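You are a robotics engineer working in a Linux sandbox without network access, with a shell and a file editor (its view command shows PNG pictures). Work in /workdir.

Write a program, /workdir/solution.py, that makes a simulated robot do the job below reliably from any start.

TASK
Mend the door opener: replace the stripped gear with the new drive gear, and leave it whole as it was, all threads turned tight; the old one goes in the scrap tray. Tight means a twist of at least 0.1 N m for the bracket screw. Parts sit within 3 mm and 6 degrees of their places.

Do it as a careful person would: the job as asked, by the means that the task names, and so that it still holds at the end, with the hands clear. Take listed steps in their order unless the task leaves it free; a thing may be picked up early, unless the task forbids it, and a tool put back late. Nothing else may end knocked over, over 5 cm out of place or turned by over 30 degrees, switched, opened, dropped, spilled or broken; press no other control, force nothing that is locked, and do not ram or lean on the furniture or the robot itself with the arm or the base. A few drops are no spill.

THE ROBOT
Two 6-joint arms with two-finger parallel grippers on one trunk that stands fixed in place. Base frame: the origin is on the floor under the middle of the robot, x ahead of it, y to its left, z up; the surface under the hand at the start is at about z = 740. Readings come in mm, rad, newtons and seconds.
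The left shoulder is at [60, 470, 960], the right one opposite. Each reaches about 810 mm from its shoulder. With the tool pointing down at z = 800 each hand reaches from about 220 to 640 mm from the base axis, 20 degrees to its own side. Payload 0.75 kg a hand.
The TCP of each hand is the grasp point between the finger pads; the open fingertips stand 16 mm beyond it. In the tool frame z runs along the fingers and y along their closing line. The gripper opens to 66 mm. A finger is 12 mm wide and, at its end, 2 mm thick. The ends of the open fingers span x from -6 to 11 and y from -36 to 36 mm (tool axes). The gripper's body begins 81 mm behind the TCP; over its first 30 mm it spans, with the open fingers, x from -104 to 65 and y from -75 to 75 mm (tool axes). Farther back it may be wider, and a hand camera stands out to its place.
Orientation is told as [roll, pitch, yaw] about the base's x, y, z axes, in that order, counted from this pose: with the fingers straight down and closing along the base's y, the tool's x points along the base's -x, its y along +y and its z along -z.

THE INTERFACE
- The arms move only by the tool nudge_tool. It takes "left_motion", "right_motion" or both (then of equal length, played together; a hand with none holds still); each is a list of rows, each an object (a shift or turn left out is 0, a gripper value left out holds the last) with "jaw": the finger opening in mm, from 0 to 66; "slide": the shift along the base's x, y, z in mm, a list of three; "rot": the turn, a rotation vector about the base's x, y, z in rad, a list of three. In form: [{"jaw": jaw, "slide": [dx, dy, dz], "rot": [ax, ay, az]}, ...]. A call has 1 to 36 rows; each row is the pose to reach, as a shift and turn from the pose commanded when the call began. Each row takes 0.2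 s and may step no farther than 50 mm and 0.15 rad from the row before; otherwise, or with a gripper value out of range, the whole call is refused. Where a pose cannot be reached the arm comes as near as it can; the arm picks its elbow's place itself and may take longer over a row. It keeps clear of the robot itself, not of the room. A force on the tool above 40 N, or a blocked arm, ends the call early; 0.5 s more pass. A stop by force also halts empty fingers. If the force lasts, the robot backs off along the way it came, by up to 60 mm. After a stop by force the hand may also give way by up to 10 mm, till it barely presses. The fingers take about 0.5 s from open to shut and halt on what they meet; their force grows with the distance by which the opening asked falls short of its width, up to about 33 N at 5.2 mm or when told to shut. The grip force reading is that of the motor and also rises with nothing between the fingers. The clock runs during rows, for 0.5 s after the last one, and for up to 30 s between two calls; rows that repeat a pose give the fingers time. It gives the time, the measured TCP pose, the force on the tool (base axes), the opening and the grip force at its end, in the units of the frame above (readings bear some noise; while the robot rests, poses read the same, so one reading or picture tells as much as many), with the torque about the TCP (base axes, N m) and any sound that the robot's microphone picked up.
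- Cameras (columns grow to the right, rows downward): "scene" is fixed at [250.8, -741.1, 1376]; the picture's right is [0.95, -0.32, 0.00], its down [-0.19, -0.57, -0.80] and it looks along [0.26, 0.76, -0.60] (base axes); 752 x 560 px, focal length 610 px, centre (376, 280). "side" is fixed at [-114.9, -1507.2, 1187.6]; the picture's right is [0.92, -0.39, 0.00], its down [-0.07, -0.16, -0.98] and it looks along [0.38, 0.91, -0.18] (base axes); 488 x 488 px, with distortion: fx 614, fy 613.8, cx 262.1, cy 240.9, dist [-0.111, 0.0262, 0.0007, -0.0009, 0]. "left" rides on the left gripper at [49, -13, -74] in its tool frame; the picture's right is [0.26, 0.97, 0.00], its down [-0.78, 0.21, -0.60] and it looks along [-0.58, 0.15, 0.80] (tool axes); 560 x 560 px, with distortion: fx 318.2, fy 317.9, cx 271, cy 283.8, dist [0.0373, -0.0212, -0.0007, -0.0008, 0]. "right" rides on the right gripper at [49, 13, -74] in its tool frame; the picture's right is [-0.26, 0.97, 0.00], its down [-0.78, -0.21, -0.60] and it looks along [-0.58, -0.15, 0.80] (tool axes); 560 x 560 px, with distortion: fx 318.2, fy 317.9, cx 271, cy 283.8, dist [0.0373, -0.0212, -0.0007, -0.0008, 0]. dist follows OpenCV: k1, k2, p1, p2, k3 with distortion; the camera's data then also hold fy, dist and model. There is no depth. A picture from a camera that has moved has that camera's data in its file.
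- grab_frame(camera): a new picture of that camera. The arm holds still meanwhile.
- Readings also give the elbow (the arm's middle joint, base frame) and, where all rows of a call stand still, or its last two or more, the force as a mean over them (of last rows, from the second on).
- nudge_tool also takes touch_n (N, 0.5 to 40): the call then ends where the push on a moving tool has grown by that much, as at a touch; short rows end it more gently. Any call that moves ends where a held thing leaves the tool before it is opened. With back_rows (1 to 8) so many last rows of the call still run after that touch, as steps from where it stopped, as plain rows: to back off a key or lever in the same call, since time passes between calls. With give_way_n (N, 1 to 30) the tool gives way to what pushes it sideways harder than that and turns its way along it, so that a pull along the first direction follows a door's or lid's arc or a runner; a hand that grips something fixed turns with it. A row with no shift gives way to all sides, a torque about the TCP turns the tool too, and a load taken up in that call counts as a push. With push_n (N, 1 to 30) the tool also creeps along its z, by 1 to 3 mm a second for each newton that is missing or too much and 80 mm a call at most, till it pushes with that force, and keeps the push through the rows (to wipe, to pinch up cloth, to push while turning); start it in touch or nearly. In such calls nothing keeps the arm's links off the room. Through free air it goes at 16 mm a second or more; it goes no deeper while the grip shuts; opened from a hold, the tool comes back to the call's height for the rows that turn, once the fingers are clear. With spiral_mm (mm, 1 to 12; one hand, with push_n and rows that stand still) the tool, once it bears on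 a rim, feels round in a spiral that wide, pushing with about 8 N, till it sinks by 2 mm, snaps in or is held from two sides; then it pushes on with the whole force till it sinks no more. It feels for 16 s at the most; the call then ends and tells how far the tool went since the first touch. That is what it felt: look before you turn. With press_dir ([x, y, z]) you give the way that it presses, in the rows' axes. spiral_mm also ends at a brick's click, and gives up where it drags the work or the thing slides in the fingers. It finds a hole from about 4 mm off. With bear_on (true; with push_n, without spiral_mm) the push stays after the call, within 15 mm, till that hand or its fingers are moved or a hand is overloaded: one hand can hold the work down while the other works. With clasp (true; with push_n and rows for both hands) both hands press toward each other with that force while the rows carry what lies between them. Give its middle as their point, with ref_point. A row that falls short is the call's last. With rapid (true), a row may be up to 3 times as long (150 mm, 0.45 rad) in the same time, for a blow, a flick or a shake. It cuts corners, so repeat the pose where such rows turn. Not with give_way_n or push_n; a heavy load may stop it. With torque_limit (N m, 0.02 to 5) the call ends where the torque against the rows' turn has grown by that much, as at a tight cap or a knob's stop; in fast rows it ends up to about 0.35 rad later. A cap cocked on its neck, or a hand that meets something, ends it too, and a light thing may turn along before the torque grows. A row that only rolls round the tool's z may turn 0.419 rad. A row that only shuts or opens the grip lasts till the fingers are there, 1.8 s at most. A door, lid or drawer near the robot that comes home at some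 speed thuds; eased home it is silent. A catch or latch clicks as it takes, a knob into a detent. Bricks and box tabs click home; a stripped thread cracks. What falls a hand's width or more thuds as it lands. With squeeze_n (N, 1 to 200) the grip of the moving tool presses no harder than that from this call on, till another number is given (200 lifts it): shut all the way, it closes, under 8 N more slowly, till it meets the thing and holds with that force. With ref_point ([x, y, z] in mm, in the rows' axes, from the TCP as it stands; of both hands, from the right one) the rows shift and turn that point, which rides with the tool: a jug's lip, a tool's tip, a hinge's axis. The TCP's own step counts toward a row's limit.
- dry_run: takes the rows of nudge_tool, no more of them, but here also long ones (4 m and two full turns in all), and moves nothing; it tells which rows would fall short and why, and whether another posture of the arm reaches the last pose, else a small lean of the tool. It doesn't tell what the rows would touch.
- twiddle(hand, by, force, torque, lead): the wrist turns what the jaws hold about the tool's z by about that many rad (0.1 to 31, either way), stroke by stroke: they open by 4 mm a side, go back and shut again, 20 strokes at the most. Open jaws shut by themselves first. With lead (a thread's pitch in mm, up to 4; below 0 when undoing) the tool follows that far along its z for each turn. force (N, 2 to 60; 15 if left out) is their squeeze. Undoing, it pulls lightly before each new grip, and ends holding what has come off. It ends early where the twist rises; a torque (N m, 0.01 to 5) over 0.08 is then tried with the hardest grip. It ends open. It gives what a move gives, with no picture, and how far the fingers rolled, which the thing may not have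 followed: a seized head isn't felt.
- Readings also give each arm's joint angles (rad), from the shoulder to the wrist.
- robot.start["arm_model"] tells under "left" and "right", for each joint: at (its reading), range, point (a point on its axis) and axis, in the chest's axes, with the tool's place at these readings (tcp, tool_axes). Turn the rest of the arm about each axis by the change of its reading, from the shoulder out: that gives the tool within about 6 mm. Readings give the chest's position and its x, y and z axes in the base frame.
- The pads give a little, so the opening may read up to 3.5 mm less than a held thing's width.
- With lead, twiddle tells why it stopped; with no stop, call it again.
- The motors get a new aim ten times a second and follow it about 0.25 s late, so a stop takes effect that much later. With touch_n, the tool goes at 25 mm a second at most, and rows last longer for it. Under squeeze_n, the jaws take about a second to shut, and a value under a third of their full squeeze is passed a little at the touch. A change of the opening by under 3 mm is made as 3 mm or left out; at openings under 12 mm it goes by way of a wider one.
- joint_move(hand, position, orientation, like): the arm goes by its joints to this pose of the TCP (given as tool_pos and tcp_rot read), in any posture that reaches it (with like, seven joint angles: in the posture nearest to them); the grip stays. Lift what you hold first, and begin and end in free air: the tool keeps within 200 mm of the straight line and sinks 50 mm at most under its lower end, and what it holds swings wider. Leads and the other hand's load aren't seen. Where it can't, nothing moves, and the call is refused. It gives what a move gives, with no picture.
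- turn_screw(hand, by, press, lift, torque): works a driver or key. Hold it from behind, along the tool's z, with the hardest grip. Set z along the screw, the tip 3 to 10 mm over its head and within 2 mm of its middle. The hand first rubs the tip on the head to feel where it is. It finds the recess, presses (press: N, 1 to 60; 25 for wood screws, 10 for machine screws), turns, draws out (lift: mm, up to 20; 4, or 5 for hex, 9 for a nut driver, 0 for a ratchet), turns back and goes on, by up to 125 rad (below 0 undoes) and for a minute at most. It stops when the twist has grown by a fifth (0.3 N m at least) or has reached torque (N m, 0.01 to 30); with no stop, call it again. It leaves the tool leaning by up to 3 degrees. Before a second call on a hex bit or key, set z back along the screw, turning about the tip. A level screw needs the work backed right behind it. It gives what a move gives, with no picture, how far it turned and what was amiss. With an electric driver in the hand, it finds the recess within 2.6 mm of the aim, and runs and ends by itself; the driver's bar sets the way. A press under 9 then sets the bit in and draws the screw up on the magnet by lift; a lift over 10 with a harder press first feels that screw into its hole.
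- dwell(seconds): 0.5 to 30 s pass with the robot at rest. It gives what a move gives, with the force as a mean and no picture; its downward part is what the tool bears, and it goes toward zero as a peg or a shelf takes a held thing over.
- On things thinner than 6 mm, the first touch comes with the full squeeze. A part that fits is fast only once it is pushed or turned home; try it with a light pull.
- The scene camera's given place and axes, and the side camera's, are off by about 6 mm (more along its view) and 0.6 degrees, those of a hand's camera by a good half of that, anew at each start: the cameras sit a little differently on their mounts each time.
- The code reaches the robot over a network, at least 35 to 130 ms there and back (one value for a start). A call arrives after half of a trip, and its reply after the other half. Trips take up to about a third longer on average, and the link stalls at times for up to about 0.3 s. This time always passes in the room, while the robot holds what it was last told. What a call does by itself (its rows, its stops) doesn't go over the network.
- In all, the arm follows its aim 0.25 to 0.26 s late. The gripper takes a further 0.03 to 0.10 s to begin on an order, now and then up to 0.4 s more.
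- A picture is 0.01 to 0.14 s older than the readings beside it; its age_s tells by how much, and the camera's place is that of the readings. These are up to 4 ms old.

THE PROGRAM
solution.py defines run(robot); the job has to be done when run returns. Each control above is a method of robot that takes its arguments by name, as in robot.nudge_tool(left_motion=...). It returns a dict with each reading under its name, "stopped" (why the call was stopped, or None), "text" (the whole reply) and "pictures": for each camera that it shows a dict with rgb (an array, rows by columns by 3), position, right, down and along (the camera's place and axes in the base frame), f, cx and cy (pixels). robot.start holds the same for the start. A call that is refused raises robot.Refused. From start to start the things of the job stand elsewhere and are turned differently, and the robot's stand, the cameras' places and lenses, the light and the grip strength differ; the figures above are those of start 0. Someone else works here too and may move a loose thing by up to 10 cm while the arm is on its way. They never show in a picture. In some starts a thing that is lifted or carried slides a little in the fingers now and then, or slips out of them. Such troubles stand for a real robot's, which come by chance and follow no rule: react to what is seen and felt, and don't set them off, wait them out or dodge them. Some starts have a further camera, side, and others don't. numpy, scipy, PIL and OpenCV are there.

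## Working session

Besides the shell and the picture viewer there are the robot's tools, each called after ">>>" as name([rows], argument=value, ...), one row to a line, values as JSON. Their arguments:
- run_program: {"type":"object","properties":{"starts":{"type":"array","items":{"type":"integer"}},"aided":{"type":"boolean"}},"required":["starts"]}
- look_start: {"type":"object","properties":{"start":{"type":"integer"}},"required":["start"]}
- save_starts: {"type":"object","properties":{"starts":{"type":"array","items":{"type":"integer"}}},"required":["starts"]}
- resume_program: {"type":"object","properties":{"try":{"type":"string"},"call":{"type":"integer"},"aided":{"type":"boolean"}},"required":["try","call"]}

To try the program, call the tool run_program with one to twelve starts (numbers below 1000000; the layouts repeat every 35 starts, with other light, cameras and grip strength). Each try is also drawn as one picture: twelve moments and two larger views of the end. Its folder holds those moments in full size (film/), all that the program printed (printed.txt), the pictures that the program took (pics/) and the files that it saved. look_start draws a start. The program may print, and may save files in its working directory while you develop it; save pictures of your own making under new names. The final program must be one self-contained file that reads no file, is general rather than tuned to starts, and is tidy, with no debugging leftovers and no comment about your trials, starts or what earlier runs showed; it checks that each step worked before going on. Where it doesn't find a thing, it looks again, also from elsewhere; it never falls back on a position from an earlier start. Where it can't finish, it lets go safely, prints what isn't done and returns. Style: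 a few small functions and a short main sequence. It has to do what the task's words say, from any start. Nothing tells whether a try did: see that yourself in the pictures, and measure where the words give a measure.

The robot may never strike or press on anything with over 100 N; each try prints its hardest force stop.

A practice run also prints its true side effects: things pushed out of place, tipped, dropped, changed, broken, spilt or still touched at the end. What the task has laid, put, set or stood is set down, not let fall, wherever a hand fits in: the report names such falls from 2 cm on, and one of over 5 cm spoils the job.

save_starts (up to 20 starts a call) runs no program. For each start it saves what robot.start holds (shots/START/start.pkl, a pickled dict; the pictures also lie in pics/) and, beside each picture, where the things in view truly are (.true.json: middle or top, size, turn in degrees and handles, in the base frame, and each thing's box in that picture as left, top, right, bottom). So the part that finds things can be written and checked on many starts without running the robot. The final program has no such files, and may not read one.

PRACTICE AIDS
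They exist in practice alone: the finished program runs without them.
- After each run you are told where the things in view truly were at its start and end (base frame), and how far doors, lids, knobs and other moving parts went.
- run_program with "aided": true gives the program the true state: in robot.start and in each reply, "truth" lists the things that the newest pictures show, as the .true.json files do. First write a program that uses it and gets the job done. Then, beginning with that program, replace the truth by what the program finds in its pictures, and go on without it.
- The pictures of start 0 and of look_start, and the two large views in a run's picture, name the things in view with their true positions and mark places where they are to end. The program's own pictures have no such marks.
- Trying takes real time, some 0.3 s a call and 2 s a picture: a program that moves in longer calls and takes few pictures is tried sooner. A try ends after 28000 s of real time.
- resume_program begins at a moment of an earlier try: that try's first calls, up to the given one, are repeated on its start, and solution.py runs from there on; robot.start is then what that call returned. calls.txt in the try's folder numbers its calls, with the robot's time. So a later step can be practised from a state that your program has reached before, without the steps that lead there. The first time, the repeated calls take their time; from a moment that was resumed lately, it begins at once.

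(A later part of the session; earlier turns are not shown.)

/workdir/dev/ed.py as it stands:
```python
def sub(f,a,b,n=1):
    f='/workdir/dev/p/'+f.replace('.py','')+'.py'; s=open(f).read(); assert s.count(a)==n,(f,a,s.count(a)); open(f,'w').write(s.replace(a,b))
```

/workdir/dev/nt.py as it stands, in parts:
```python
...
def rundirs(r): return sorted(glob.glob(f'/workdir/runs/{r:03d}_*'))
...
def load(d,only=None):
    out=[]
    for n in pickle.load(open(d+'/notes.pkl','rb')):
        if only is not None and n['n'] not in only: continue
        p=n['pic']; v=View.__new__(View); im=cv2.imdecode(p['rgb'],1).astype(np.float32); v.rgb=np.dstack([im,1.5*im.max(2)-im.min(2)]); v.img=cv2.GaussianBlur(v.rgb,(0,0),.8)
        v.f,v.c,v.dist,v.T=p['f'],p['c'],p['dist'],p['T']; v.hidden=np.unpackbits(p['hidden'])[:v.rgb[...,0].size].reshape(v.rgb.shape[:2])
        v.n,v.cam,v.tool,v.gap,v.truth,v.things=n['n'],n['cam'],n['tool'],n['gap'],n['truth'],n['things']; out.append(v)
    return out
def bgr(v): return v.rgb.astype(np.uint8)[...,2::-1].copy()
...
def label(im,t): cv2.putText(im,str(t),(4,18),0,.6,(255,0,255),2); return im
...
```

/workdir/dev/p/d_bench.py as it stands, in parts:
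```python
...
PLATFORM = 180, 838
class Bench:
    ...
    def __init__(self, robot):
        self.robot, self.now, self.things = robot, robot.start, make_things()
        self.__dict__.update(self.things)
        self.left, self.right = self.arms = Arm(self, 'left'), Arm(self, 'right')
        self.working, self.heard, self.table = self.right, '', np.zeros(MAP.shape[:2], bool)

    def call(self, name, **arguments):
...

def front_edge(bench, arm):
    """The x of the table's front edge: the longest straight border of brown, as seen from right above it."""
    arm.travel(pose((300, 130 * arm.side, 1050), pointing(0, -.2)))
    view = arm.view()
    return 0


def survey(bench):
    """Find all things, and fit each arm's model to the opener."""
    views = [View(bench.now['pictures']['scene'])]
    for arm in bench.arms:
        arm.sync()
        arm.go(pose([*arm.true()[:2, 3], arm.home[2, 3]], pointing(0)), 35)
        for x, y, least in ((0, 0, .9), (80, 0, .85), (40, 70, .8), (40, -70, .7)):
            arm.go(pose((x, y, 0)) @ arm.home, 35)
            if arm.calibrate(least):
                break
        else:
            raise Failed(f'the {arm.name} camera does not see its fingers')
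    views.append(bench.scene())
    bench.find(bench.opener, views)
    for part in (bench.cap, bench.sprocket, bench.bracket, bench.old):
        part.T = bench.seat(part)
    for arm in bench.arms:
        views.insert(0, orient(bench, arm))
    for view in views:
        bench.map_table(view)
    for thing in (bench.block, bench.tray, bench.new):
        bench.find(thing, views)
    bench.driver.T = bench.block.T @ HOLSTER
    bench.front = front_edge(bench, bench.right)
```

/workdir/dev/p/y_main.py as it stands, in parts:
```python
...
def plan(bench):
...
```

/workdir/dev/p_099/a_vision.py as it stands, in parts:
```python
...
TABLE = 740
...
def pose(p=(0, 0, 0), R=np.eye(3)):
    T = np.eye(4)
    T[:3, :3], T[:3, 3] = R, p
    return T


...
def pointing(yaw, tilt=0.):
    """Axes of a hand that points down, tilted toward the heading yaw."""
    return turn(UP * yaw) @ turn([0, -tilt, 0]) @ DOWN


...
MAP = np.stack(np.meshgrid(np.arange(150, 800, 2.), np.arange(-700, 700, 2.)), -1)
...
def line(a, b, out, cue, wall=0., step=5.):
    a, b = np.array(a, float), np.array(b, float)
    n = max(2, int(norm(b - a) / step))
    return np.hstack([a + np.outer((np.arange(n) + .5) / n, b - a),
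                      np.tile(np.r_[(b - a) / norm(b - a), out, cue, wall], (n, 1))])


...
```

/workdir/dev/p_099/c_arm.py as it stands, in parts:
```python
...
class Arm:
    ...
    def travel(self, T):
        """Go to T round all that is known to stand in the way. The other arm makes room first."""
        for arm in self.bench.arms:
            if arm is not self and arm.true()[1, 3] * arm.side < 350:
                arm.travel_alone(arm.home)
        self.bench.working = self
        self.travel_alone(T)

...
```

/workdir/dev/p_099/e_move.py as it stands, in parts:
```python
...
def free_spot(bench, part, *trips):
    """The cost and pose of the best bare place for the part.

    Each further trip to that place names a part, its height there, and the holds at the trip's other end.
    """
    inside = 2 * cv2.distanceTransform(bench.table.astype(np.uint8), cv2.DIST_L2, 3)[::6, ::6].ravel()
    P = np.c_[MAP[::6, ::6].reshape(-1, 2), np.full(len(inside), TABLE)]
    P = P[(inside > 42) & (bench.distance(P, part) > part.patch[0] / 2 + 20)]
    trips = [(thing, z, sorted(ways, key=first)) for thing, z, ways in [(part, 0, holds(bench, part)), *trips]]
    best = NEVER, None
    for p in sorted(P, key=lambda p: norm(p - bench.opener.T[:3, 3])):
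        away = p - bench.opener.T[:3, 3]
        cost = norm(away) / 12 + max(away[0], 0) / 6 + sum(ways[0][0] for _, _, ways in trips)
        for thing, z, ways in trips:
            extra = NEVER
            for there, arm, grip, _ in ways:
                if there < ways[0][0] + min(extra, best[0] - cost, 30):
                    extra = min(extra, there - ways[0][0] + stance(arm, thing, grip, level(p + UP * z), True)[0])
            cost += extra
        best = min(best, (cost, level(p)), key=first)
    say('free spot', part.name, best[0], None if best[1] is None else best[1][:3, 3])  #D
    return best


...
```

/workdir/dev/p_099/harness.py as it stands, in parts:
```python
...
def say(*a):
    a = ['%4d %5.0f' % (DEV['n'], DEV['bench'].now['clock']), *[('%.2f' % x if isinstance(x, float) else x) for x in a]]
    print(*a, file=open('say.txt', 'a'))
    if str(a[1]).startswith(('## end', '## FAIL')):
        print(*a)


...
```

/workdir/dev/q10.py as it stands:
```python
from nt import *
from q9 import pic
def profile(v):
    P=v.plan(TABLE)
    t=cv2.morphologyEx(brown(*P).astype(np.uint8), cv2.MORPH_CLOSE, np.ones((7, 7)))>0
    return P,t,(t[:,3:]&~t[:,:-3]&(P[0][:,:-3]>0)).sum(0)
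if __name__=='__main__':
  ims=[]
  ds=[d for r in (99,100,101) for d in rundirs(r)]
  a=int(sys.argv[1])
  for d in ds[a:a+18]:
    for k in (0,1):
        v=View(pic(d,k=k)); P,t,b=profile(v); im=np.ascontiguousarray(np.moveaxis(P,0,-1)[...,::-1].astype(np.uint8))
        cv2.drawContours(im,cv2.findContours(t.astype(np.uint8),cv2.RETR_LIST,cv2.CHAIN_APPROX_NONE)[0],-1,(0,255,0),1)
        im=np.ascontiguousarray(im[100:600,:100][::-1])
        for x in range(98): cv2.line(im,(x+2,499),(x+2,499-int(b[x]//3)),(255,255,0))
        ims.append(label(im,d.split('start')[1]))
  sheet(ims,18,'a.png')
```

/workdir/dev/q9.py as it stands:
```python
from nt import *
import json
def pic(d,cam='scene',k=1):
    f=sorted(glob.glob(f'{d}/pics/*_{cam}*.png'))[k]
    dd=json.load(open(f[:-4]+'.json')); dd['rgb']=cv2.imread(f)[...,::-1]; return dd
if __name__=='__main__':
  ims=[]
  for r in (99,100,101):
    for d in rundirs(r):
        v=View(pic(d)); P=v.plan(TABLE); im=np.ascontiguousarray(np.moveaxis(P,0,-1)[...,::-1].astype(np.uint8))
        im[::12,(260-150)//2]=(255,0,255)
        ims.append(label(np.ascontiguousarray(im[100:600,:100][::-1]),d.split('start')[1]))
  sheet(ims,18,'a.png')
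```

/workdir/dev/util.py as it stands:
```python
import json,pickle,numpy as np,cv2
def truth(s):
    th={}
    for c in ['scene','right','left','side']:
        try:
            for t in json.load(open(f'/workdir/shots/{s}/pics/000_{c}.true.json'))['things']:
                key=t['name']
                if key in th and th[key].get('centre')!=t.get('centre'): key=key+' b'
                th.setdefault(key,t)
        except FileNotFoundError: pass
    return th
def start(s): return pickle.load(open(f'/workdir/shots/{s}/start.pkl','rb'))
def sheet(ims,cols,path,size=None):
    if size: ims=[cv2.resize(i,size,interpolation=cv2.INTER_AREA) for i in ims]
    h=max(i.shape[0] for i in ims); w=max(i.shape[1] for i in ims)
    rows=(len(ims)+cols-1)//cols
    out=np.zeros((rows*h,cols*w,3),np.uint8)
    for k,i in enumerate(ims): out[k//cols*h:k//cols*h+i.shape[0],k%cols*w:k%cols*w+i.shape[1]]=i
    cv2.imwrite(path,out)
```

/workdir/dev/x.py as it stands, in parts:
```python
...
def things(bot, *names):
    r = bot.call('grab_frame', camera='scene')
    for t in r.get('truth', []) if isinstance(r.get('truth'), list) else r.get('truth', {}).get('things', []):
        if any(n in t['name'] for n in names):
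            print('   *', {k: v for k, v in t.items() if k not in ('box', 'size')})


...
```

>>> run_program(starts=[1026,1031,1037,1043,1047,1048,1049,1050,1051,1057,1035,1042], aided=true)

```text
start 1026: the program ran to its end; ended at 45 s after 22 calls; force stops 0; side effects: none; picture: runs/102_start1026/film.png
truly, at the start (base frame, mm): new drive gear middle [670.0, 300.0, 755.0], turned -31.0 degrees; bearing bracket middle [450.0, -90.0, 818.0], turned -90.0 degrees; chain sprocket middle [450.0, -90.0, 833.0], turned -90.0 degrees; bracket screw middle [450.0, -32.0, 811.0], turned -90.0 degrees; bracket screw middle [450.0, -148.0, 811.0], turned -90.0 degrees; shaft cap middle [450.0, -90.0, 851.0], turned -90.0 degrees; stripped gear middle [450.0, -90.0, 789.0], turned -90.0 degrees; scrap tray inside top [519.0, -331.0, 744.0], turned -7.0 degrees; cross screwdriver middle [352.0, -446.0, 848.0], turned -130.0 degrees; screw block middle [373.0, -386.0, 775.0], turned -112.0 degrees; scrap tray middle [519.0, -331.0, 754.0], turned -97.0 degrees
truly, at the end (base frame, mm): new drive gear middle [670.0, 300.0, 755.0], turned -31.0 degrees; bearing bracket middle [450.0, -90.0, 818.0], turned -90.0 degrees; chain sprocket middle [450.0, -90.0, 833.0], turned -90.0 degrees; bracket screw middle [450.0, -32.0, 811.0], turned -90.0 degrees; bracket screw middle [450.0, -148.0, 811.0], turned -90.0 degrees; shaft cap middle [450.0, -90.0, 851.0], turned -90.0 degrees; stripped gear middle [450.0, -90.0, 789.0], turned -90.0 degrees; scrap tray inside top [519.0, -331.0, 744.0], turned -7.0 degrees; cross screwdriver middle [352.0, -446.0, 848.0], turned -130.0 degrees; screw block middle [373.0, -386.0, 775.0], turned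 -112.0 degrees; scrap tray middle [519.0, -331.0, 754.0], turned -97.0 degrees
  22    45 ## end 1 cpu 9.08

start 1031: the program ran to its end; ended at 60 s after 27 calls; force stops 0; side effects: none; picture: runs/102_start1031/film.png
truly, at the start (base frame, mm): new drive gear middle [462.0, 263.0, 755.0], turned -57.0 degrees; bearing bracket middle [400.0, 10.0, 818.0], turned -90.0 degrees; chain sprocket middle [400.0, 10.0, 833.0], turned -90.0 degrees; bracket screw middle [400.0, 68.0, 811.0], turned -90.0 degrees; bracket screw middle [400.0, -48.0, 811.0], turned -90.0 degrees; shaft cap middle [400.0, 10.0, 851.0], turned -90.0 degrees; stripped gear middle [400.0, 10.0, 789.0], turned -90.0 degrees; scrap tray inside top [435.0, -196.0, 744.0], turned 2.0 degrees; cross screwdriver middle [327.0, -304.0, 848.0], turned -99.0 degrees; screw block middle [313.0, -242.0, 775.0], turned -81.0 degrees; scrap tray middle [435.0, -196.0, 754.0], turned -88.0 degrees; leaflet middle [751.0, 4.0, 873.0], turned -102.0 degrees
truly, at the end (base frame, mm): new drive gear middle [462.0, 263.0, 755.0], turned -57.0 degrees; bearing bracket middle [400.0, 10.0, 818.0], turned -90.0 degrees; chain sprocket middle [400.0, 10.0, 833.0], turned -90.0 degrees; bracket screw middle [400.0, 68.0, 811.0], turned -90.0 degrees; bracket screw middle [400.0, -48.0, 811.0], turned -90.0 degrees; shaft cap middle [400.0, 10.0, 851.0], turned -90.0 degrees; stripped gear middle [400.0, 10.0, 789.0], turned -90.0 degrees; scrap tray inside top [435.0, -196.0, 744.0], turned 2.0 degrees; cross screwdriver middle [327.0, -304.0, 848.0], turned -99.0 degrees; screw block middle [313.0, -242.0, 775.0], turned -81.0 degrees; scrap tray middle [435.0, -196.0, 754.0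], turned -88.0 degrees
  27    60 ## end 1 cpu 9.55

start 1037: the program ran to its end; ended at 43 s after 22 calls; force stops 0; side effects: none; picture: runs/102_start1037/film.png
truly, at the start (base frame, mm): new drive gear middle [487.0, 181.0, 755.0], turned -106.0 degrees; bearing bracket middle [450.0, -140.0, 818.0], turned -90.0 degrees; chain sprocket middle [450.0, -140.0, 833.0], turned -90.0 degrees; bracket screw middle [450.0, -82.0, 811.0], turned -90.0 degrees; bracket screw middle [450.0, -198.0, 811.0], turned -90.0 degrees; shaft cap middle [450.0, -140.0, 851.0], turned -90.0 degrees; stripped gear middle [450.0, -140.0, 789.0], turned -90.0 degrees; scrap tray inside top [562.0, -351.0, 744.0], turned -17.0 degrees; cross screwdriver middle [384.0, -501.0, 848.0], turned -78.0 degrees; screw block middle [349.0, -447.0, 775.0], turned -60.0 degrees; scrap tray middle [562.0, -351.0, 754.0], turned -107.0 degrees
truly, at the end (base frame, mm): new drive gear middle [487.0, 181.0, 755.0], turned -106.0 degrees; bearing bracket middle [450.0, -140.0, 818.0], turned -90.0 degrees; chain sprocket middle [450.0, -140.0, 833.0], turned -90.0 degrees; bracket screw middle [450.0, -82.0, 811.0], turned -90.0 degrees; bracket screw middle [450.0, -198.0, 811.0], turned -90.0 degrees; shaft cap middle [450.0, -140.0, 851.0], turned -90.0 degrees; stripped gear middle [450.0, -140.0, 789.0], turned -90.0 degrees; scrap tray inside top [562.0, -351.0, 744.0], turned -17.0 degrees; cross screwdriver middle [384.0, -501.0, 848.0], turned -78.0 degrees; screw block middle [349.0, -447.0, 775.0], turned -60.0 degrees
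  22    43 ## end 1 cpu 8.07

start 1043: the program ran to its end; ended at 60 s after 32 calls; force stops 0; side effects: none; picture: runs/102_start1043/film.png
truly, at the start (base frame, mm): new drive gear middle [504.0, 326.0, 755.0], turned -130.0 degrees; bearing bracket middle [450.0, -40.0, 818.0], turned -90.0 degrees; chain sprocket middle [450.0, -40.0, 833.0], turned -90.0 degrees; bracket screw middle [450.0, 18.0, 811.0], turned -90.0 degrees; bracket screw middle [450.0, -98.0, 811.0], turned -90.0 degrees; shaft cap middle [450.0, -40.0, 851.0], turned -90.0 degrees; stripped gear middle [450.0, -40.0, 789.0], turned -90.0 degrees; scrap tray inside top [551.0, -258.0, 744.0], turned 15.0 degrees; cross screwdriver middle [424.0, -420.0, 848.0], turned -81.0 degrees; screw block middle [393.0, -365.0, 775.0], turned -63.0 degrees; scrap tray middle [551.0, -258.0, 754.0], turned -75.0 degrees
truly, at the end (base frame, mm): new drive gear middle [504.0, 326.0, 755.0], turned -130.0 degrees; bearing bracket middle [450.0, -40.0, 818.0], turned -90.0 degrees; chain sprocket middle [450.0, -40.0, 833.0], turned -90.0 degrees; bracket screw middle [450.0, 18.0, 811.0], turned -90.0 degrees; bracket screw middle [450.0, -98.0, 811.0], turned -90.0 degrees; shaft cap middle [450.0, -40.0, 851.0], turned -90.0 degrees; stripped gear middle [450.0, -40.0, 789.0], turned -90.0 degrees; scrap tray inside top [551.0, -258.0, 744.0], turned 15.0 degrees; cross screwdriver middle [424.0, -420.0, 848.0], turned -81.0 degrees; screw block middle [393.0, -365.0, 775.0], turned -63.0 degrees; scrap tray middle [551.0, -258.0, 754.0], turned -75.0 degrees
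  32    60 ## end 1 cpu 9.40

start 1047: the program ran to its end; ended at 61 s after 30 calls; force stops 0; side effects: none; picture: runs/102_start1047/film.png
truly, at the start (base frame, mm): new drive gear middle [612.0, 176.0, 755.0], turned 76.0 degrees; bearing bracket middle [450.0, 60.0, 818.0], turned -90.0 degrees; chain sprocket middle [450.0, 60.0, 833.0], turned -90.0 degrees; bracket screw middle [450.0, 118.0, 811.0], turned -90.0 degrees; bracket screw middle [450.0, 2.0, 811.0], turned -90.0 degrees; shaft cap middle [450.0, 60.0, 851.0], turned -90.0 degrees; stripped gear middle [450.0, 60.0, 789.0], turned -90.0 degrees; scrap tray inside top [674.0, -151.0, 744.0], turned -35.0 degrees; cross screwdriver middle [349.0, -235.0, 848.0], turned -121.0 degrees; screw block middle [360.0, -173.0, 775.0], turned -103.0 degrees; scrap tray middle [674.0, -151.0, 754.0], turned -125.0 degrees
truly, at the end (base frame, mm): new drive gear middle [612.0, 176.0, 755.0], turned 76.0 degrees; bearing bracket middle [450.0, 60.0, 818.0], turned -90.0 degrees; chain sprocket middle [450.0, 60.0, 833.0], turned -90.0 degrees; bracket screw middle [450.0, 118.0, 811.0], turned -90.0 degrees; bracket screw middle [450.0, 2.0, 811.0], turned -90.0 degrees; shaft cap middle [450.0, 60.0, 851.0], turned -90.0 degrees; stripped gear middle [450.0, 60.0, 789.0], turned -90.0 degrees; scrap tray inside top [674.0, -151.0, 744.0], turned -35.0 degrees; cross screwdriver middle [349.0, -235.0, 848.0], turned -121.0 degrees; screw block middle [360.0, -173.0, 775.0], turned -103.0 degrees
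  30    60 ## end 1 cpu 11.61

start 1048: the program ran to its end; ended at 54 s after 27 calls; force stops 0; side effects: none; picture: runs/102_start1048/film.png
truly, at the start (base frame, mm): new drive gear middle [669.0, 333.0, 755.0], turned -54.0 degrees; bearing bracket middle [450.0, 60.0, 818.0], turned -90.0 degrees; chain sprocket middle [450.0, 60.0, 833.0], turned -90.0 degrees; bracket screw middle [450.0, 118.0, 811.0], turned -90.0 degrees; bracket screw middle [450.0, 2.0, 811.0], turned -90.0 degrees; shaft cap middle [450.0, 60.0, 851.0], turned -90.0 degrees; stripped gear middle [450.0, 60.0, 789.0], turned -90.0 degrees; scrap tray inside top [526.0, -141.0, 744.0], turned -33.0 degrees; cross screwdriver middle [385.0, -234.0, 848.0], turned -76.0 degrees; screw block middle [349.0, -182.0, 775.0], turned -58.0 degrees; scrap tray middle [526.0, -141.0, 754.0], turned -123.0 degrees
truly, at the end (base frame, mm): new drive gear middle [669.0, 333.0, 755.0], turned -54.0 degrees; bearing bracket middle [450.0, 60.0, 818.0], turned -90.0 degrees; chain sprocket middle [450.0, 60.0, 833.0], turned -90.0 degrees; bracket screw middle [450.0, 118.0, 811.0], turned -90.0 degrees; bracket screw middle [450.0, 2.0, 811.0], turned -90.0 degrees; shaft cap middle [450.0, 60.0, 851.0], turned -90.0 degrees; stripped gear middle [450.0, 60.0, 789.0], turned -90.0 degrees; scrap tray inside top [526.0, -141.0, 744.0], turned -33.0 degrees; cross screwdriver middle [385.0, -234.0, 848.0], turned -76.0 degrees; screw block middle [349.0, -182.0, 775.0], turned -58.0 degrees; scrap tray middle [526.0, -141.0, 754.0], turned -123.0 degrees
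  27    54 ## end 1 cpu 8.91

start 1049: the program ran to its end; ended at 60 s after 30 calls; force stops 0; side effects: none; picture: runs/102_start1049/film.png
truly, at the start (base frame, mm): new drive gear middle [514.0, 344.0, 755.0], turned -29.0 degrees; bearing bracket middle [450.0, 60.0, 818.0], turned -90.0 degrees; chain sprocket middle [450.0, 60.0, 833.0], turned -90.0 degrees; bracket screw middle [450.0, 118.0, 811.0], turned -90.0 degrees; bracket screw middle [450.0, 2.0, 811.0], turned -90.0 degrees; shaft cap middle [450.0, 60.0, 851.0], turned -90.0 degrees; stripped gear middle [450.0, 60.0, 789.0], turned -90.0 degrees; scrap tray inside top [582.0, -211.0, 744.0], turned -14.0 degrees; cross screwdriver middle [389.0, -311.0, 848.0], turned -80.0 degrees; screw block middle [357.0, -257.0, 775.0], turned -62.0 degrees; scrap tray middle [582.0, -211.0, 754.0], turned -104.0 degrees
truly, at the end (base frame, mm): new drive gear middle [514.0, 344.0, 755.0], turned -29.0 degrees; bearing bracket middle [450.0, 60.0, 818.0], turned -90.0 degrees; chain sprocket middle [450.0, 60.0, 833.0], turned -90.0 degrees; bracket screw middle [450.0, 118.0, 811.0], turned -90.0 degrees; bracket screw middle [450.0, 2.0, 811.0], turned -90.0 degrees; shaft cap middle [450.0, 60.0, 851.0], turned -90.0 degrees; stripped gear middle [450.0, 60.0, 789.0], turned -90.0 degrees; scrap tray inside top [582.0, -211.0, 744.0], turned -14.0 degrees; cross screwdriver middle [389.0, -311.0, 848.0], turned -80.0 degrees; screw block middle [357.0, -257.0, 775.0], turned -62.0 degrees; scrap tray middle [582.0, -211.0, 754.0], turned -104.0 degrees
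  30    60 ## end 1 cpu 10.97

start 1050: the program ran to its end; ended at 45 s after 22 calls; force stops 0; side effects: none; picture: runs/102_start1050/film.png
truly, at the start (base frame, mm): new drive gear middle [483.0, 324.0, 755.0], turned -6.0 degrees; bearing bracket middle [450.0, -40.0, 818.0], turned -90.0 degrees; chain sprocket middle [450.0, -40.0, 833.0], turned -90.0 degrees; bracket screw middle [450.0, 18.0, 811.0], turned -90.0 degrees; bracket screw middle [450.0, -98.0, 811.0], turned -90.0 degrees; shaft cap middle [450.0, -40.0, 851.0], turned -90.0 degrees; stripped gear middle [450.0, -40.0, 789.0], turned -90.0 degrees; scrap tray inside top [547.0, -323.0, 744.0], turned 4.0 degrees; cross screwdriver middle [424.0, -339.0, 848.0], turned -96.0 degrees; screw block middle [408.0, -278.0, 775.0], turned -78.0 degrees; scrap tray middle [547.0, -323.0, 754.0], turned -86.0 degrees
truly, at the end (base frame, mm): new drive gear middle [483.0, 324.0, 755.0], turned -6.0 degrees; bearing bracket middle [450.0, -40.0, 818.0], turned -90.0 degrees; chain sprocket middle [450.0, -40.0, 833.0], turned -90.0 degrees; bracket screw middle [450.0, 18.0, 811.0], turned -90.0 degrees; bracket screw middle [450.0, -98.0, 811.0], turned -90.0 degrees; shaft cap middle [450.0, -40.0, 851.0], turned -90.0 degrees; stripped gear middle [450.0, -40.0, 789.0], turned -90.0 degrees; scrap tray inside top [547.0, -323.0, 744.0], turned 4.0 degrees; cross screwdriver middle [424.0, -339.0, 848.0], turned -96.0 degrees; screw block middle [408.0, -278.0, 775.0], turned -78.0 degrees; scrap tray middle [547.0, -323.0, 754.0], turned -86.0 degrees
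  22    45 ## end 1 cpu 8.79

start 1051: the program ran to its end; ended at 51 s after 25 calls; force stops 0; side effects: none; picture: runs/102_start1051/film.png
truly, at the start (base frame, mm): new drive gear middle [377.0, 179.0, 755.0], turned -69.0 degrees; bearing bracket middle [450.0, -90.0, 818.0], turned -90.0 degrees; chain sprocket middle [450.0, -90.0, 833.0], turned -90.0 degrees; bracket screw middle [450.0, -32.0, 811.0], turned -90.0 degrees; bracket screw middle [450.0, -148.0, 811.0], turned -90.0 degrees; shaft cap middle [450.0, -90.0, 851.0], turned -90.0 degrees; stripped gear middle [450.0, -90.0, 789.0], turned -90.0 degrees; scrap tray inside top [601.0, -303.0, 744.0], turned 0.0 degrees; cross screwdriver middle [458.0, -364.0, 848.0], turned -91.0 degrees; screw block middle [437.0, -304.0, 775.0], turned -73.0 degrees
truly, at the end (base frame, mm): new drive gear middle [377.0, 179.0, 755.0], turned -69.0 degrees; bearing bracket middle [450.0, -90.0, 818.0], turned -90.0 degrees; chain sprocket middle [450.0, -90.0, 833.0], turned -90.0 degrees; bracket screw middle [450.0, -32.0, 811.0], turned -90.0 degrees; bracket screw middle [450.0, -148.0, 811.0], turned -90.0 degrees; shaft cap middle [450.0, -90.0, 851.0], turned -90.0 degrees; stripped gear middle [450.0, -90.0, 789.0], turned -90.0 degrees; scrap tray inside top [601.0, -303.0, 744.0], turned 0.0 degrees; cross screwdriver middle [458.0, -364.0, 848.0], turned -91.0 degrees; screw block middle [437.0, -304.0, 775.0], turned -73.0 degrees
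  25    50 ## end 1 cpu 9.37

start 1057: the program ran to its end; ended at 58 s after 26 calls; force stops 0; side effects: none; picture: runs/102_start1057/film.png
truly, at the start (base frame, mm): new drive gear middle [641.0, 381.0, 755.0], turned -109.0 degrees; bearing bracket middle [450.0, -40.0, 818.0], turned -90.0 degrees; chain sprocket middle [450.0, -40.0, 833.0], turned -90.0 degrees; bracket screw middle [450.0, 18.0, 811.0], turned -90.0 degrees; bracket screw middle [450.0, -98.0, 811.0], turned -90.0 degrees; shaft cap middle [450.0, -40.0, 851.0], turned -90.0 degrees; stripped gear middle [450.0, -40.0, 789.0], turned -90.0 degrees; scrap tray inside top [575.0, -323.0, 744.0], turned -16.0 degrees; cross screwdriver middle [345.0, -405.0, 848.0], turned -97.0 degrees; screw block middle [330.0, -343.0, 775.0], turned -79.0 degrees; leaflet middle [692.0, 30.0, 873.0], turned -89.0 degrees
truly, at the end (base frame, mm): new drive gear middle [641.0, 381.0, 755.0], turned -109.0 degrees; bearing bracket middle [450.0, -40.0, 818.0], turned -90.0 degrees; chain sprocket middle [450.0, -40.0, 833.0], turned -90.0 degrees; bracket screw middle [450.0, 18.0, 811.0], turned -90.0 degrees; bracket screw middle [450.0, -98.0, 811.0], turned -90.0 degrees; shaft cap middle [450.0, -40.0, 851.0], turned -90.0 degrees; stripped gear middle [450.0, -40.0, 789.0], turned -90.0 degrees; scrap tray inside top [575.0, -323.0, 744.0], turned -16.0 degrees; cross screwdriver middle [345.0, -405.0, 848.0], turned -97.0 degrees; screw block middle [330.0, -343.0, 775.0], turned -79.0 degrees; leaflet middle [692.0, 30.0, 873.0], turned -89.0 degrees
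  26    58 ## end 1 cpu 9.12

start 1035: the program ran to its end; ended at 50 s after 22 calls; force stops 0; side effects: none; picture: runs/102_start1035/film.png
truly, at the start (base frame, mm): new drive gear middle [594.0, 290.0, 755.0], turned 73.0 degrees; bearing bracket middle [450.0, -40.0, 818.0], turned -90.0 degrees; chain sprocket middle [450.0, -40.0, 833.0], turned -90.0 degrees; bracket screw middle [450.0, 18.0, 811.0], turned -90.0 degrees; bracket screw middle [450.0, -98.0, 811.0], turned -90.0 degrees; shaft cap middle [450.0, -40.0, 851.0], turned -90.0 degrees; stripped gear middle [450.0, -40.0, 789.0], turned -90.0 degrees; scrap tray inside top [498.0, -275.0, 744.0], turned -14.0 degrees; cross screwdriver middle [356.0, -325.0, 848.0], turned -99.0 degrees; screw block middle [343.0, -264.0, 775.0], turned -81.0 degrees; scrap tray middle [498.0, -275.0, 754.0], turned -104.0 degrees
truly, at the end (base frame, mm): new drive gear middle [594.0, 290.0, 755.0], turned 73.0 degrees; bearing bracket middle [450.0, -40.0, 818.0], turned -90.0 degrees; chain sprocket middle [450.0, -40.0, 833.0], turned -90.0 degrees; bracket screw middle [450.0, 18.0, 811.0], turned -90.0 degrees; bracket screw middle [450.0, -98.0, 811.0], turned -90.0 degrees; shaft cap middle [450.0, -40.0, 851.0], turned -90.0 degrees; stripped gear middle [450.0, -40.0, 789.0], turned -90.0 degrees; scrap tray inside top [498.0, -275.0, 744.0], turned -14.0 degrees; cross screwdriver middle [356.0, -325.0, 848.0], turned -99.0 degrees; screw block middle [343.0, -264.0, 775.0], turned -81.0 degrees; scrap tray middle [498.0, -275.0, 754.0], turned -104.0 degrees
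  22    49 ## end 1 cpu 8.64

start 1042: the program ran to its end; ended at 44 s after 22 calls; force stops 0; side effects: none; picture: runs/102_start1042/film.png
truly, at the start (base frame, mm): new drive gear middle [517.0, -20.0, 755.0], turned 92.0 degrees; bearing bracket middle [350.0, -40.0, 818.0], turned -90.0 degrees; chain sprocket middle [350.0, -40.0, 833.0], turned -90.0 degrees; bracket screw middle [350.0, 18.0, 811.0], turned -90.0 degrees; bracket screw middle [350.0, -98.0, 811.0], turned -90.0 degrees; shaft cap middle [350.0, -40.0, 851.0], turned -90.0 degrees; stripped gear middle [350.0, -40.0, 789.0], turned -90.0 degrees; scrap tray inside top [491.0, -242.0, 744.0], turned 26.0 degrees; cross screwdriver middle [321.0, -385.0, 848.0], turned -118.0 degrees; screw block middle [329.0, -322.0, 775.0], turned -100.0 degrees; scrap tray middle [491.0, -242.0, 754.0], turned -64.0 degrees
truly, at the end (base frame, mm): new drive gear middle [517.0, -20.0, 755.0], turned 92.0 degrees; bearing bracket middle [350.0, -40.0, 818.0], turned -90.0 degrees; chain sprocket middle [350.0, -40.0, 833.0], turned -90.0 degrees; bracket screw middle [350.0, 18.0, 811.0], turned -90.0 degrees; bracket screw middle [350.0, -98.0, 811.0], turned -90.0 degrees; shaft cap middle [350.0, -40.0, 851.0], turned -90.0 degrees; stripped gear middle [350.0, -40.0, 789.0], turned -90.0 degrees; scrap tray inside top [491.0, -242.0, 744.0], turned 26.0 degrees; cross screwdriver middle [321.0, -385.0, 848.0], turned -118.0 degrees; screw block middle [329.0, -322.0, 775.0], turned -100.0 degrees; scrap tray middle [491.0, -242.0, 754.0], turned -64.0 degrees
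  22    43 ## end 1 cpu 9.13
```

```bash
cd /workdir/dev; cat > q11.py <<'E'
from nt import *
from q10 import profile
ims=[]
for d in [d for r in sys.argv[1:] for d in rundirs(int(r))]:
    v=load(d)[-1]; P,t,b=profile(v); im=np.ascontiguousarray(np.moveaxis(P,0,-1)[...,::-1].astype(np.uint8))
    cv2.drawContours(im,cv2.findContours(t.astype(np.uint8),cv2.RETR_LIST,cv2.CHAIN_APPROX_NONE)[0],-1,(0,255,0),1)
    im=np.ascontiguousarray(im[80:480,:140][::-1])
    for x in range(138): cv2.line(im,(x+2,399),(x+2,399-int(b[x]//3)),(255,255,0))
    ims.append(label(im,d.split('start')[1]))
    if len(sys.argv)==2 and len(ims)==9: cv2.imwrite('b.png',bgr(v))
sheet(ims,12,'a.png')
E
python3 q11.py 102
```

```text
(no output)
```

View /workdir/dev/a.png

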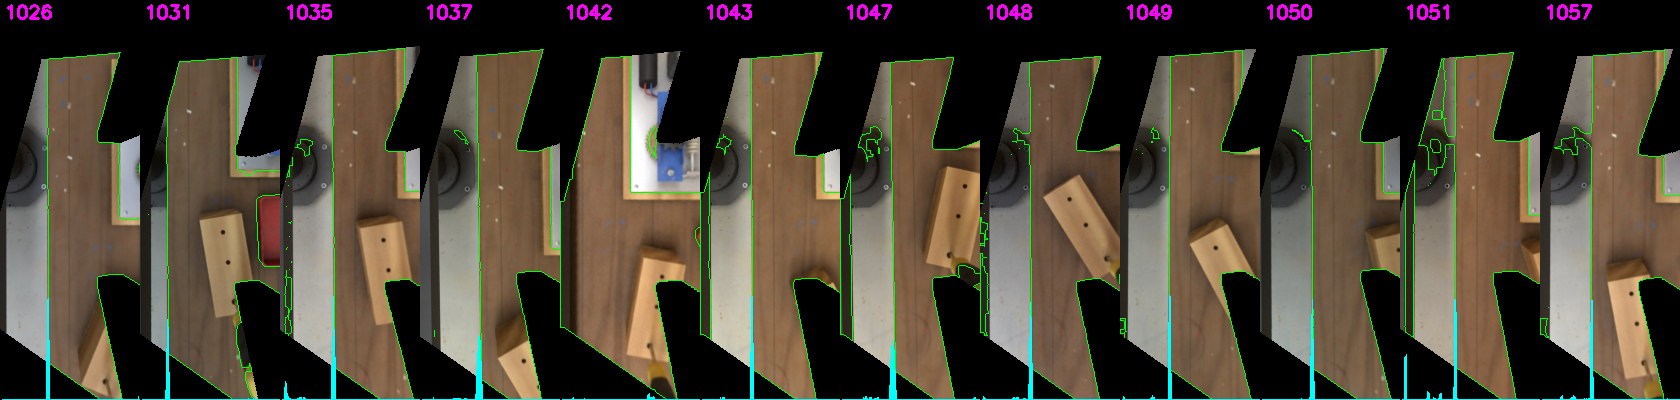

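```bash
cd /workdir/dev; cat > q12.py <<'E'
from nt import *
for d in [d for r in sys.argv[1:] for d in rundirs(int(r))]:
    v=load(d)[-1]; r,_,b=v.plan(TABLE); ox=v.things['opener'][0][0,3]
    tint=(r-b)/(r+b+1); x=MAP[0,:-8,0]; out=[]
    for th in (.06,.1,.14,.18):
        length=((tint[:,8:]-tint[:,:-8]>th)&(r[:,:-8]>0)).sum(0)
        e=x[(length>120)&(x<ox-90)].max(initial=180)
        out.append('%d (%d, next %d)'%(e,length[x<=e].max(),length[(x>e+14)&(x<ox-90)].max(initial=0)))
    print(d.split('start')[1],int(ox),*out,sep='  ')
E
python3 q12.py 102
```

```text
1026  444  354 (303, next 0)  244 (303, next 51)  242 (303, next 35)  242 (302, next 22)
1031  402  202 (238, next 88)  202 (236, next 22)  202 (225, next 7)  202 (211, next 6)
1035  454  256 (311, next 50)  256 (311, next 32)  254 (311, next 20)  254 (309, next 11)
1037  466  268 (321, next 59)  268 (321, next 47)  266 (320, next 44)  266 (320, next 40)
1042  350  180 (149, next 12)  180 (144, next 8)  180 (142, next 4)  180 (140, next 4)
1043  452  252 (310, next 61)  252 (310, next 18)  252 (310, next 16)  250 (308, next 13)
1047  450  254 (306, next 46)  254 (306, next 34)  254 (306, next 28)  254 (306, next 17)
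1048  448  250 (302, next 21)  248 (301, next 9)  248 (297, next 4)  248 (297, next 3)
1049  448  248 (313, next 20)  246 (312, next 16)  246 (312, next 13)  246 (311, next 7)
1050  451  252 (311, next 43)  252 (306, next 37)  252 (303, next 23)  250 (299, next 9)
1051  460  260 (310, next 65)  258 (310, next 16)  258 (309, next 12)  258 (307, next 10)
1057  452  250 (311, next 51)  250 (307, next 36)  250 (304, next 26)  250 (299, next 22)
```

```bash
cd /workdir/dev; cat > /tmp/e.py <<'E'
from ed import sub
sub('d_bench', '''def front_edge(bench, arm):
    """The x of the table's front edge: the longest straight border of brown, as seen from right above it."""
    arm.travel(pose((300, 130 * arm.side, 1050), pointing(0, -.2)))
    view = arm.view()
    return 0
''', '''def front_edge(bench, arm):
    """The x at which the table ends toward the robot: a long, straight step from grey to brown, seen from above."""
    arm.travel(pose((300, 130 * arm.side, 1050), pointing(0, -.2)))
    r, _, b = arm.view().plan(TABLE)
    tint, x = (r - b) / (r + b + 1), MAP[0, :-8, 0]
    length = 2 * ((tint[:, 8:] - tint[:, :-8] > .14) & (r[:, :-8] > 0)).sum(0)
    say('edge', x[(length > 240) & (x < bench.opener.T[0, 3] - 90)].max(initial=0), length.max(), 'opener', bench.opener.T[0, 3])  #D
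    return x[(length > 240) & (x < bench.opener.T[0, 3] - 90)].max(initial=PLATFORM[0])
''')
sub('d_bench', '''    bench.front = front_edge(bench, bench.right)''', '''    bench.edge = front_edge(bench, bench.right)''')
sub('d_bench', '''        self.working, self.heard, self.table = self.right, '', np.zeros(MAP.shape[:2], bool)
''', '''        self.table, self.edge = np.zeros(MAP.shape[:2], bool), PLATFORM[0]
        self.working, self.heard = self.right, ''
''')
sub('e_move', '''    inside = 2 * cv2.distanceTransform(bench.table.astype(np.uint8), cv2.DIST_L2, 3)[::6, ::6].ravel()
''', '''    table = bench.table & (MAP[..., 0] > bench.edge)
    inside = 2 * cv2.distanceTransform(table.astype(np.uint8), cv2.DIST_L2, 3)[::6, ::6].ravel()
''')
E
PYTHONPATH=. python3 /tmp/e.py
cd /workdir/runs; for d in 079_* 08[0-3]_* 087_* 09[2-9]_* 10[01]_*; do s=${d#*start}; n=$(grep -c "not in the hand" $d/printed.txt); echo "$((s%35)) $s $n $(grep -h 'not in the hand' $d/printed.txt | sed 's/Trying again: the //; s/ is not in the hand.//' | tr '\n' ',')"; done | sort -n | awk '{t[$1]++; if($3>0){m[$1]=m[$1]" "$2":"$4$5$6}} END{for(k=0;k<35;k++) print k, t[k], m[k]}'
```

```text
0 7  385:<run_path>.Failed:thebracket
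1 6 
2 8 
3 6  1053:sprocket,
4 7 
5 6 
6 7 
7 7 
8 5 
9 4 
10 4 
11 4 
12 5 
13 4 
14 4 
15 4 
16 4 
17 4 
18 4 
19 5 
20 5 
21 5 
22 5 
23 5 
24 5 
25 5 
26 5  1041:sprocket,
27 4 
28 5 
29 5  1044:bracket,
30 5 
31 5 
32 5 
33 5  1048:bracket,bracket,
34 6 
```

```bash
cd /workdir/runs; cat 09[67]_start1013/printed.txt; echo ---; cat 10[01]_start1048/printed.txt; echo ---; for d in 079_* 08[0-3]_* 087_* 09[2-9]_* 10[01]_*; do s=${d#*start}; if [ $((s%35)) = 33 ]; then echo $d; grep -h "choose bracket\|pinched bracket\|in hand bracket" $d/say.txt 2>/dev/null| cut -c1-200; fi; done; grep -hc "Trying again" 079_*/printed.txt 08[0-3]_*/printed.txt 087_*/printed.txt 09[2-9]_*/printed.txt 10[01]_*/printed.txt | sort | uniq -c;  grep -h "Trying again" 079_*/printed.txt 08[0-3]_*/printed.txt 087_*/printed.txt 09[2-9]_*/printed.txt 10[01]_*/printed.txt | sort | uniq -c | sort -rn
```

```text
Stopped: the bracket is out of reach. Not done: put the bracket back, run in the right screw, run in the left screw, tighten the right screw, tighten the left screw, put the screwdriver back, put the sprocket back, put the cap back, clear the hands
---
Trying again: the bracket is not in the hand.
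Trying again: the right screw is not in its hole.
Trying again: the right screw is not in its hole.
Trying again: the bracket is not in the hand.
Trying again: the right screw is not in its hole.
Trying again: the right screw is not in its hole.
Trying again: the right screw is not in its hole.
Stopped: the right screw is not in its hole. Not done: put the bracket back, run in the right screw, run in the left screw, tighten the right screw, tighten the left screw, put the screwdriver back, put the sprocket back, put the cap back, clear the hands
---
081_start383
 305   482 choose bracket left cost 3.51 tilt 0.00 [459.  72. 812.] -0.79 23 [307.   6. 759.] -0.00 35
 315   497 pinched bracket [-0.32 -0.68 -0.01] 39.6 [ 1.1 -0.8 -0.3]
 333   524 in hand bracket [ 0.9  -0.04 -0.4 ] [ 0.14 -0.47  0.04] 0.93 at [305.98  11.56 789.41] 39.6
 430   691 choose bracket left cost 3.86 tilt 0.00 [309.   6. 759.] 0.00 35 [459.  72. 812.] -0.79 23
 445   709 pinched bracket [0.36 0.14 0.41] 39.6 [ 1.8 -5.3 -0.1]
 458   732 in hand bracket [ 0.33 -0.11  0.05] [-0.12 -0.31 -0.07] 0.93 at [456.96  71.12 879.88] 39.6
087_start418
 297   482 choose bracket left cost 5.14 tilt 0.00 [459.  64. 812.] -0.77 25 [306.   7. 759.] -0.00 40
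 309   500 pinched bracket [-0.36 -0.51 -1.67] 39.4 [ 4.4 -5.  -0.1]
 331   535 in hand bracket [ 0.86 -0.   -0.16] [ 0.14 -0.53 -0.92] 0.96 at [304.58  10.57 791.37] 39.4
 425   712 choose bracket left cost 5.14 tilt 0.00 [307.   7. 759.] -0.00 40 [459.  64. 812.] -0.77 25
 439   728 pinched bracket [ 0.56 -0.72  1.07] 39.4 [ 1.3 -1.8 -0.6]
 451   746 in hand bracket [ 0.39  0.   -0.21] [ 0.08 -0.87  0.14] 0.93 at [458.25  65.63 879.83] 39.4
 457   754 in hand bracket [ 0.04 -0.02 -0.06] [ 0.07 -0.01 -0.02] 0.93 at [458.85  62.59 882.06] 39.4
095_start453
 315   505 choose bracket left cost 4.65 tilt 0.00 [455.  65. 812.] -0.76 25 [306.   8. 760.] -0.00 39
 326   521 pinched bracket [-0.31 -0.3   0.85] 39.7 [ 4.5 -5.2  6.3]
 345   553 in hand bracket [ 0.19 -0.   -0.5 ] [ 0.02 -0.11 -0.66] 0.94 at [304.92   8.66 790.03] 39.7
 442   738 choose bracket left cost 7.54 tilt 0.00 [308.   6. 759.] -0.00 37 [455.  65. 812.] -0.76 25
 455   753 pinched bracket [ 0.53 -0.94  0.39] 39.7 [-0.1 -2.4 -0.5]
 466   771 in hand bracket [-0.15  0.06  0.75] [ 0.14 -0.42  0.28] 0.94 at [452.25  66.97 879.29] 39.7
 472   779 in hand bracket [ 0.02 -0.01 -0.03] [ 0.08  0.01 -0.01] 0.94 at [454.94  63.57 880.74] 39.7
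097_start1013
101_start1048
    167 0
     12 1
      1 7
      6 Trying again: the scrap tray has moved.
      5 Trying again: the right screw is not in its hole.
      3 Trying again: the bracket is not in the hand.
      2 Trying again: the sprocket is not in the hand.
      1 Trying again: the tip of the screwdriver was not seen.
      1 Trying again: the new gear is not where it was.
      1 Trying again: the new gear has moved.
```

```bash
cd /workdir/dev; python3 mp.py
```

```text
(no output)
```

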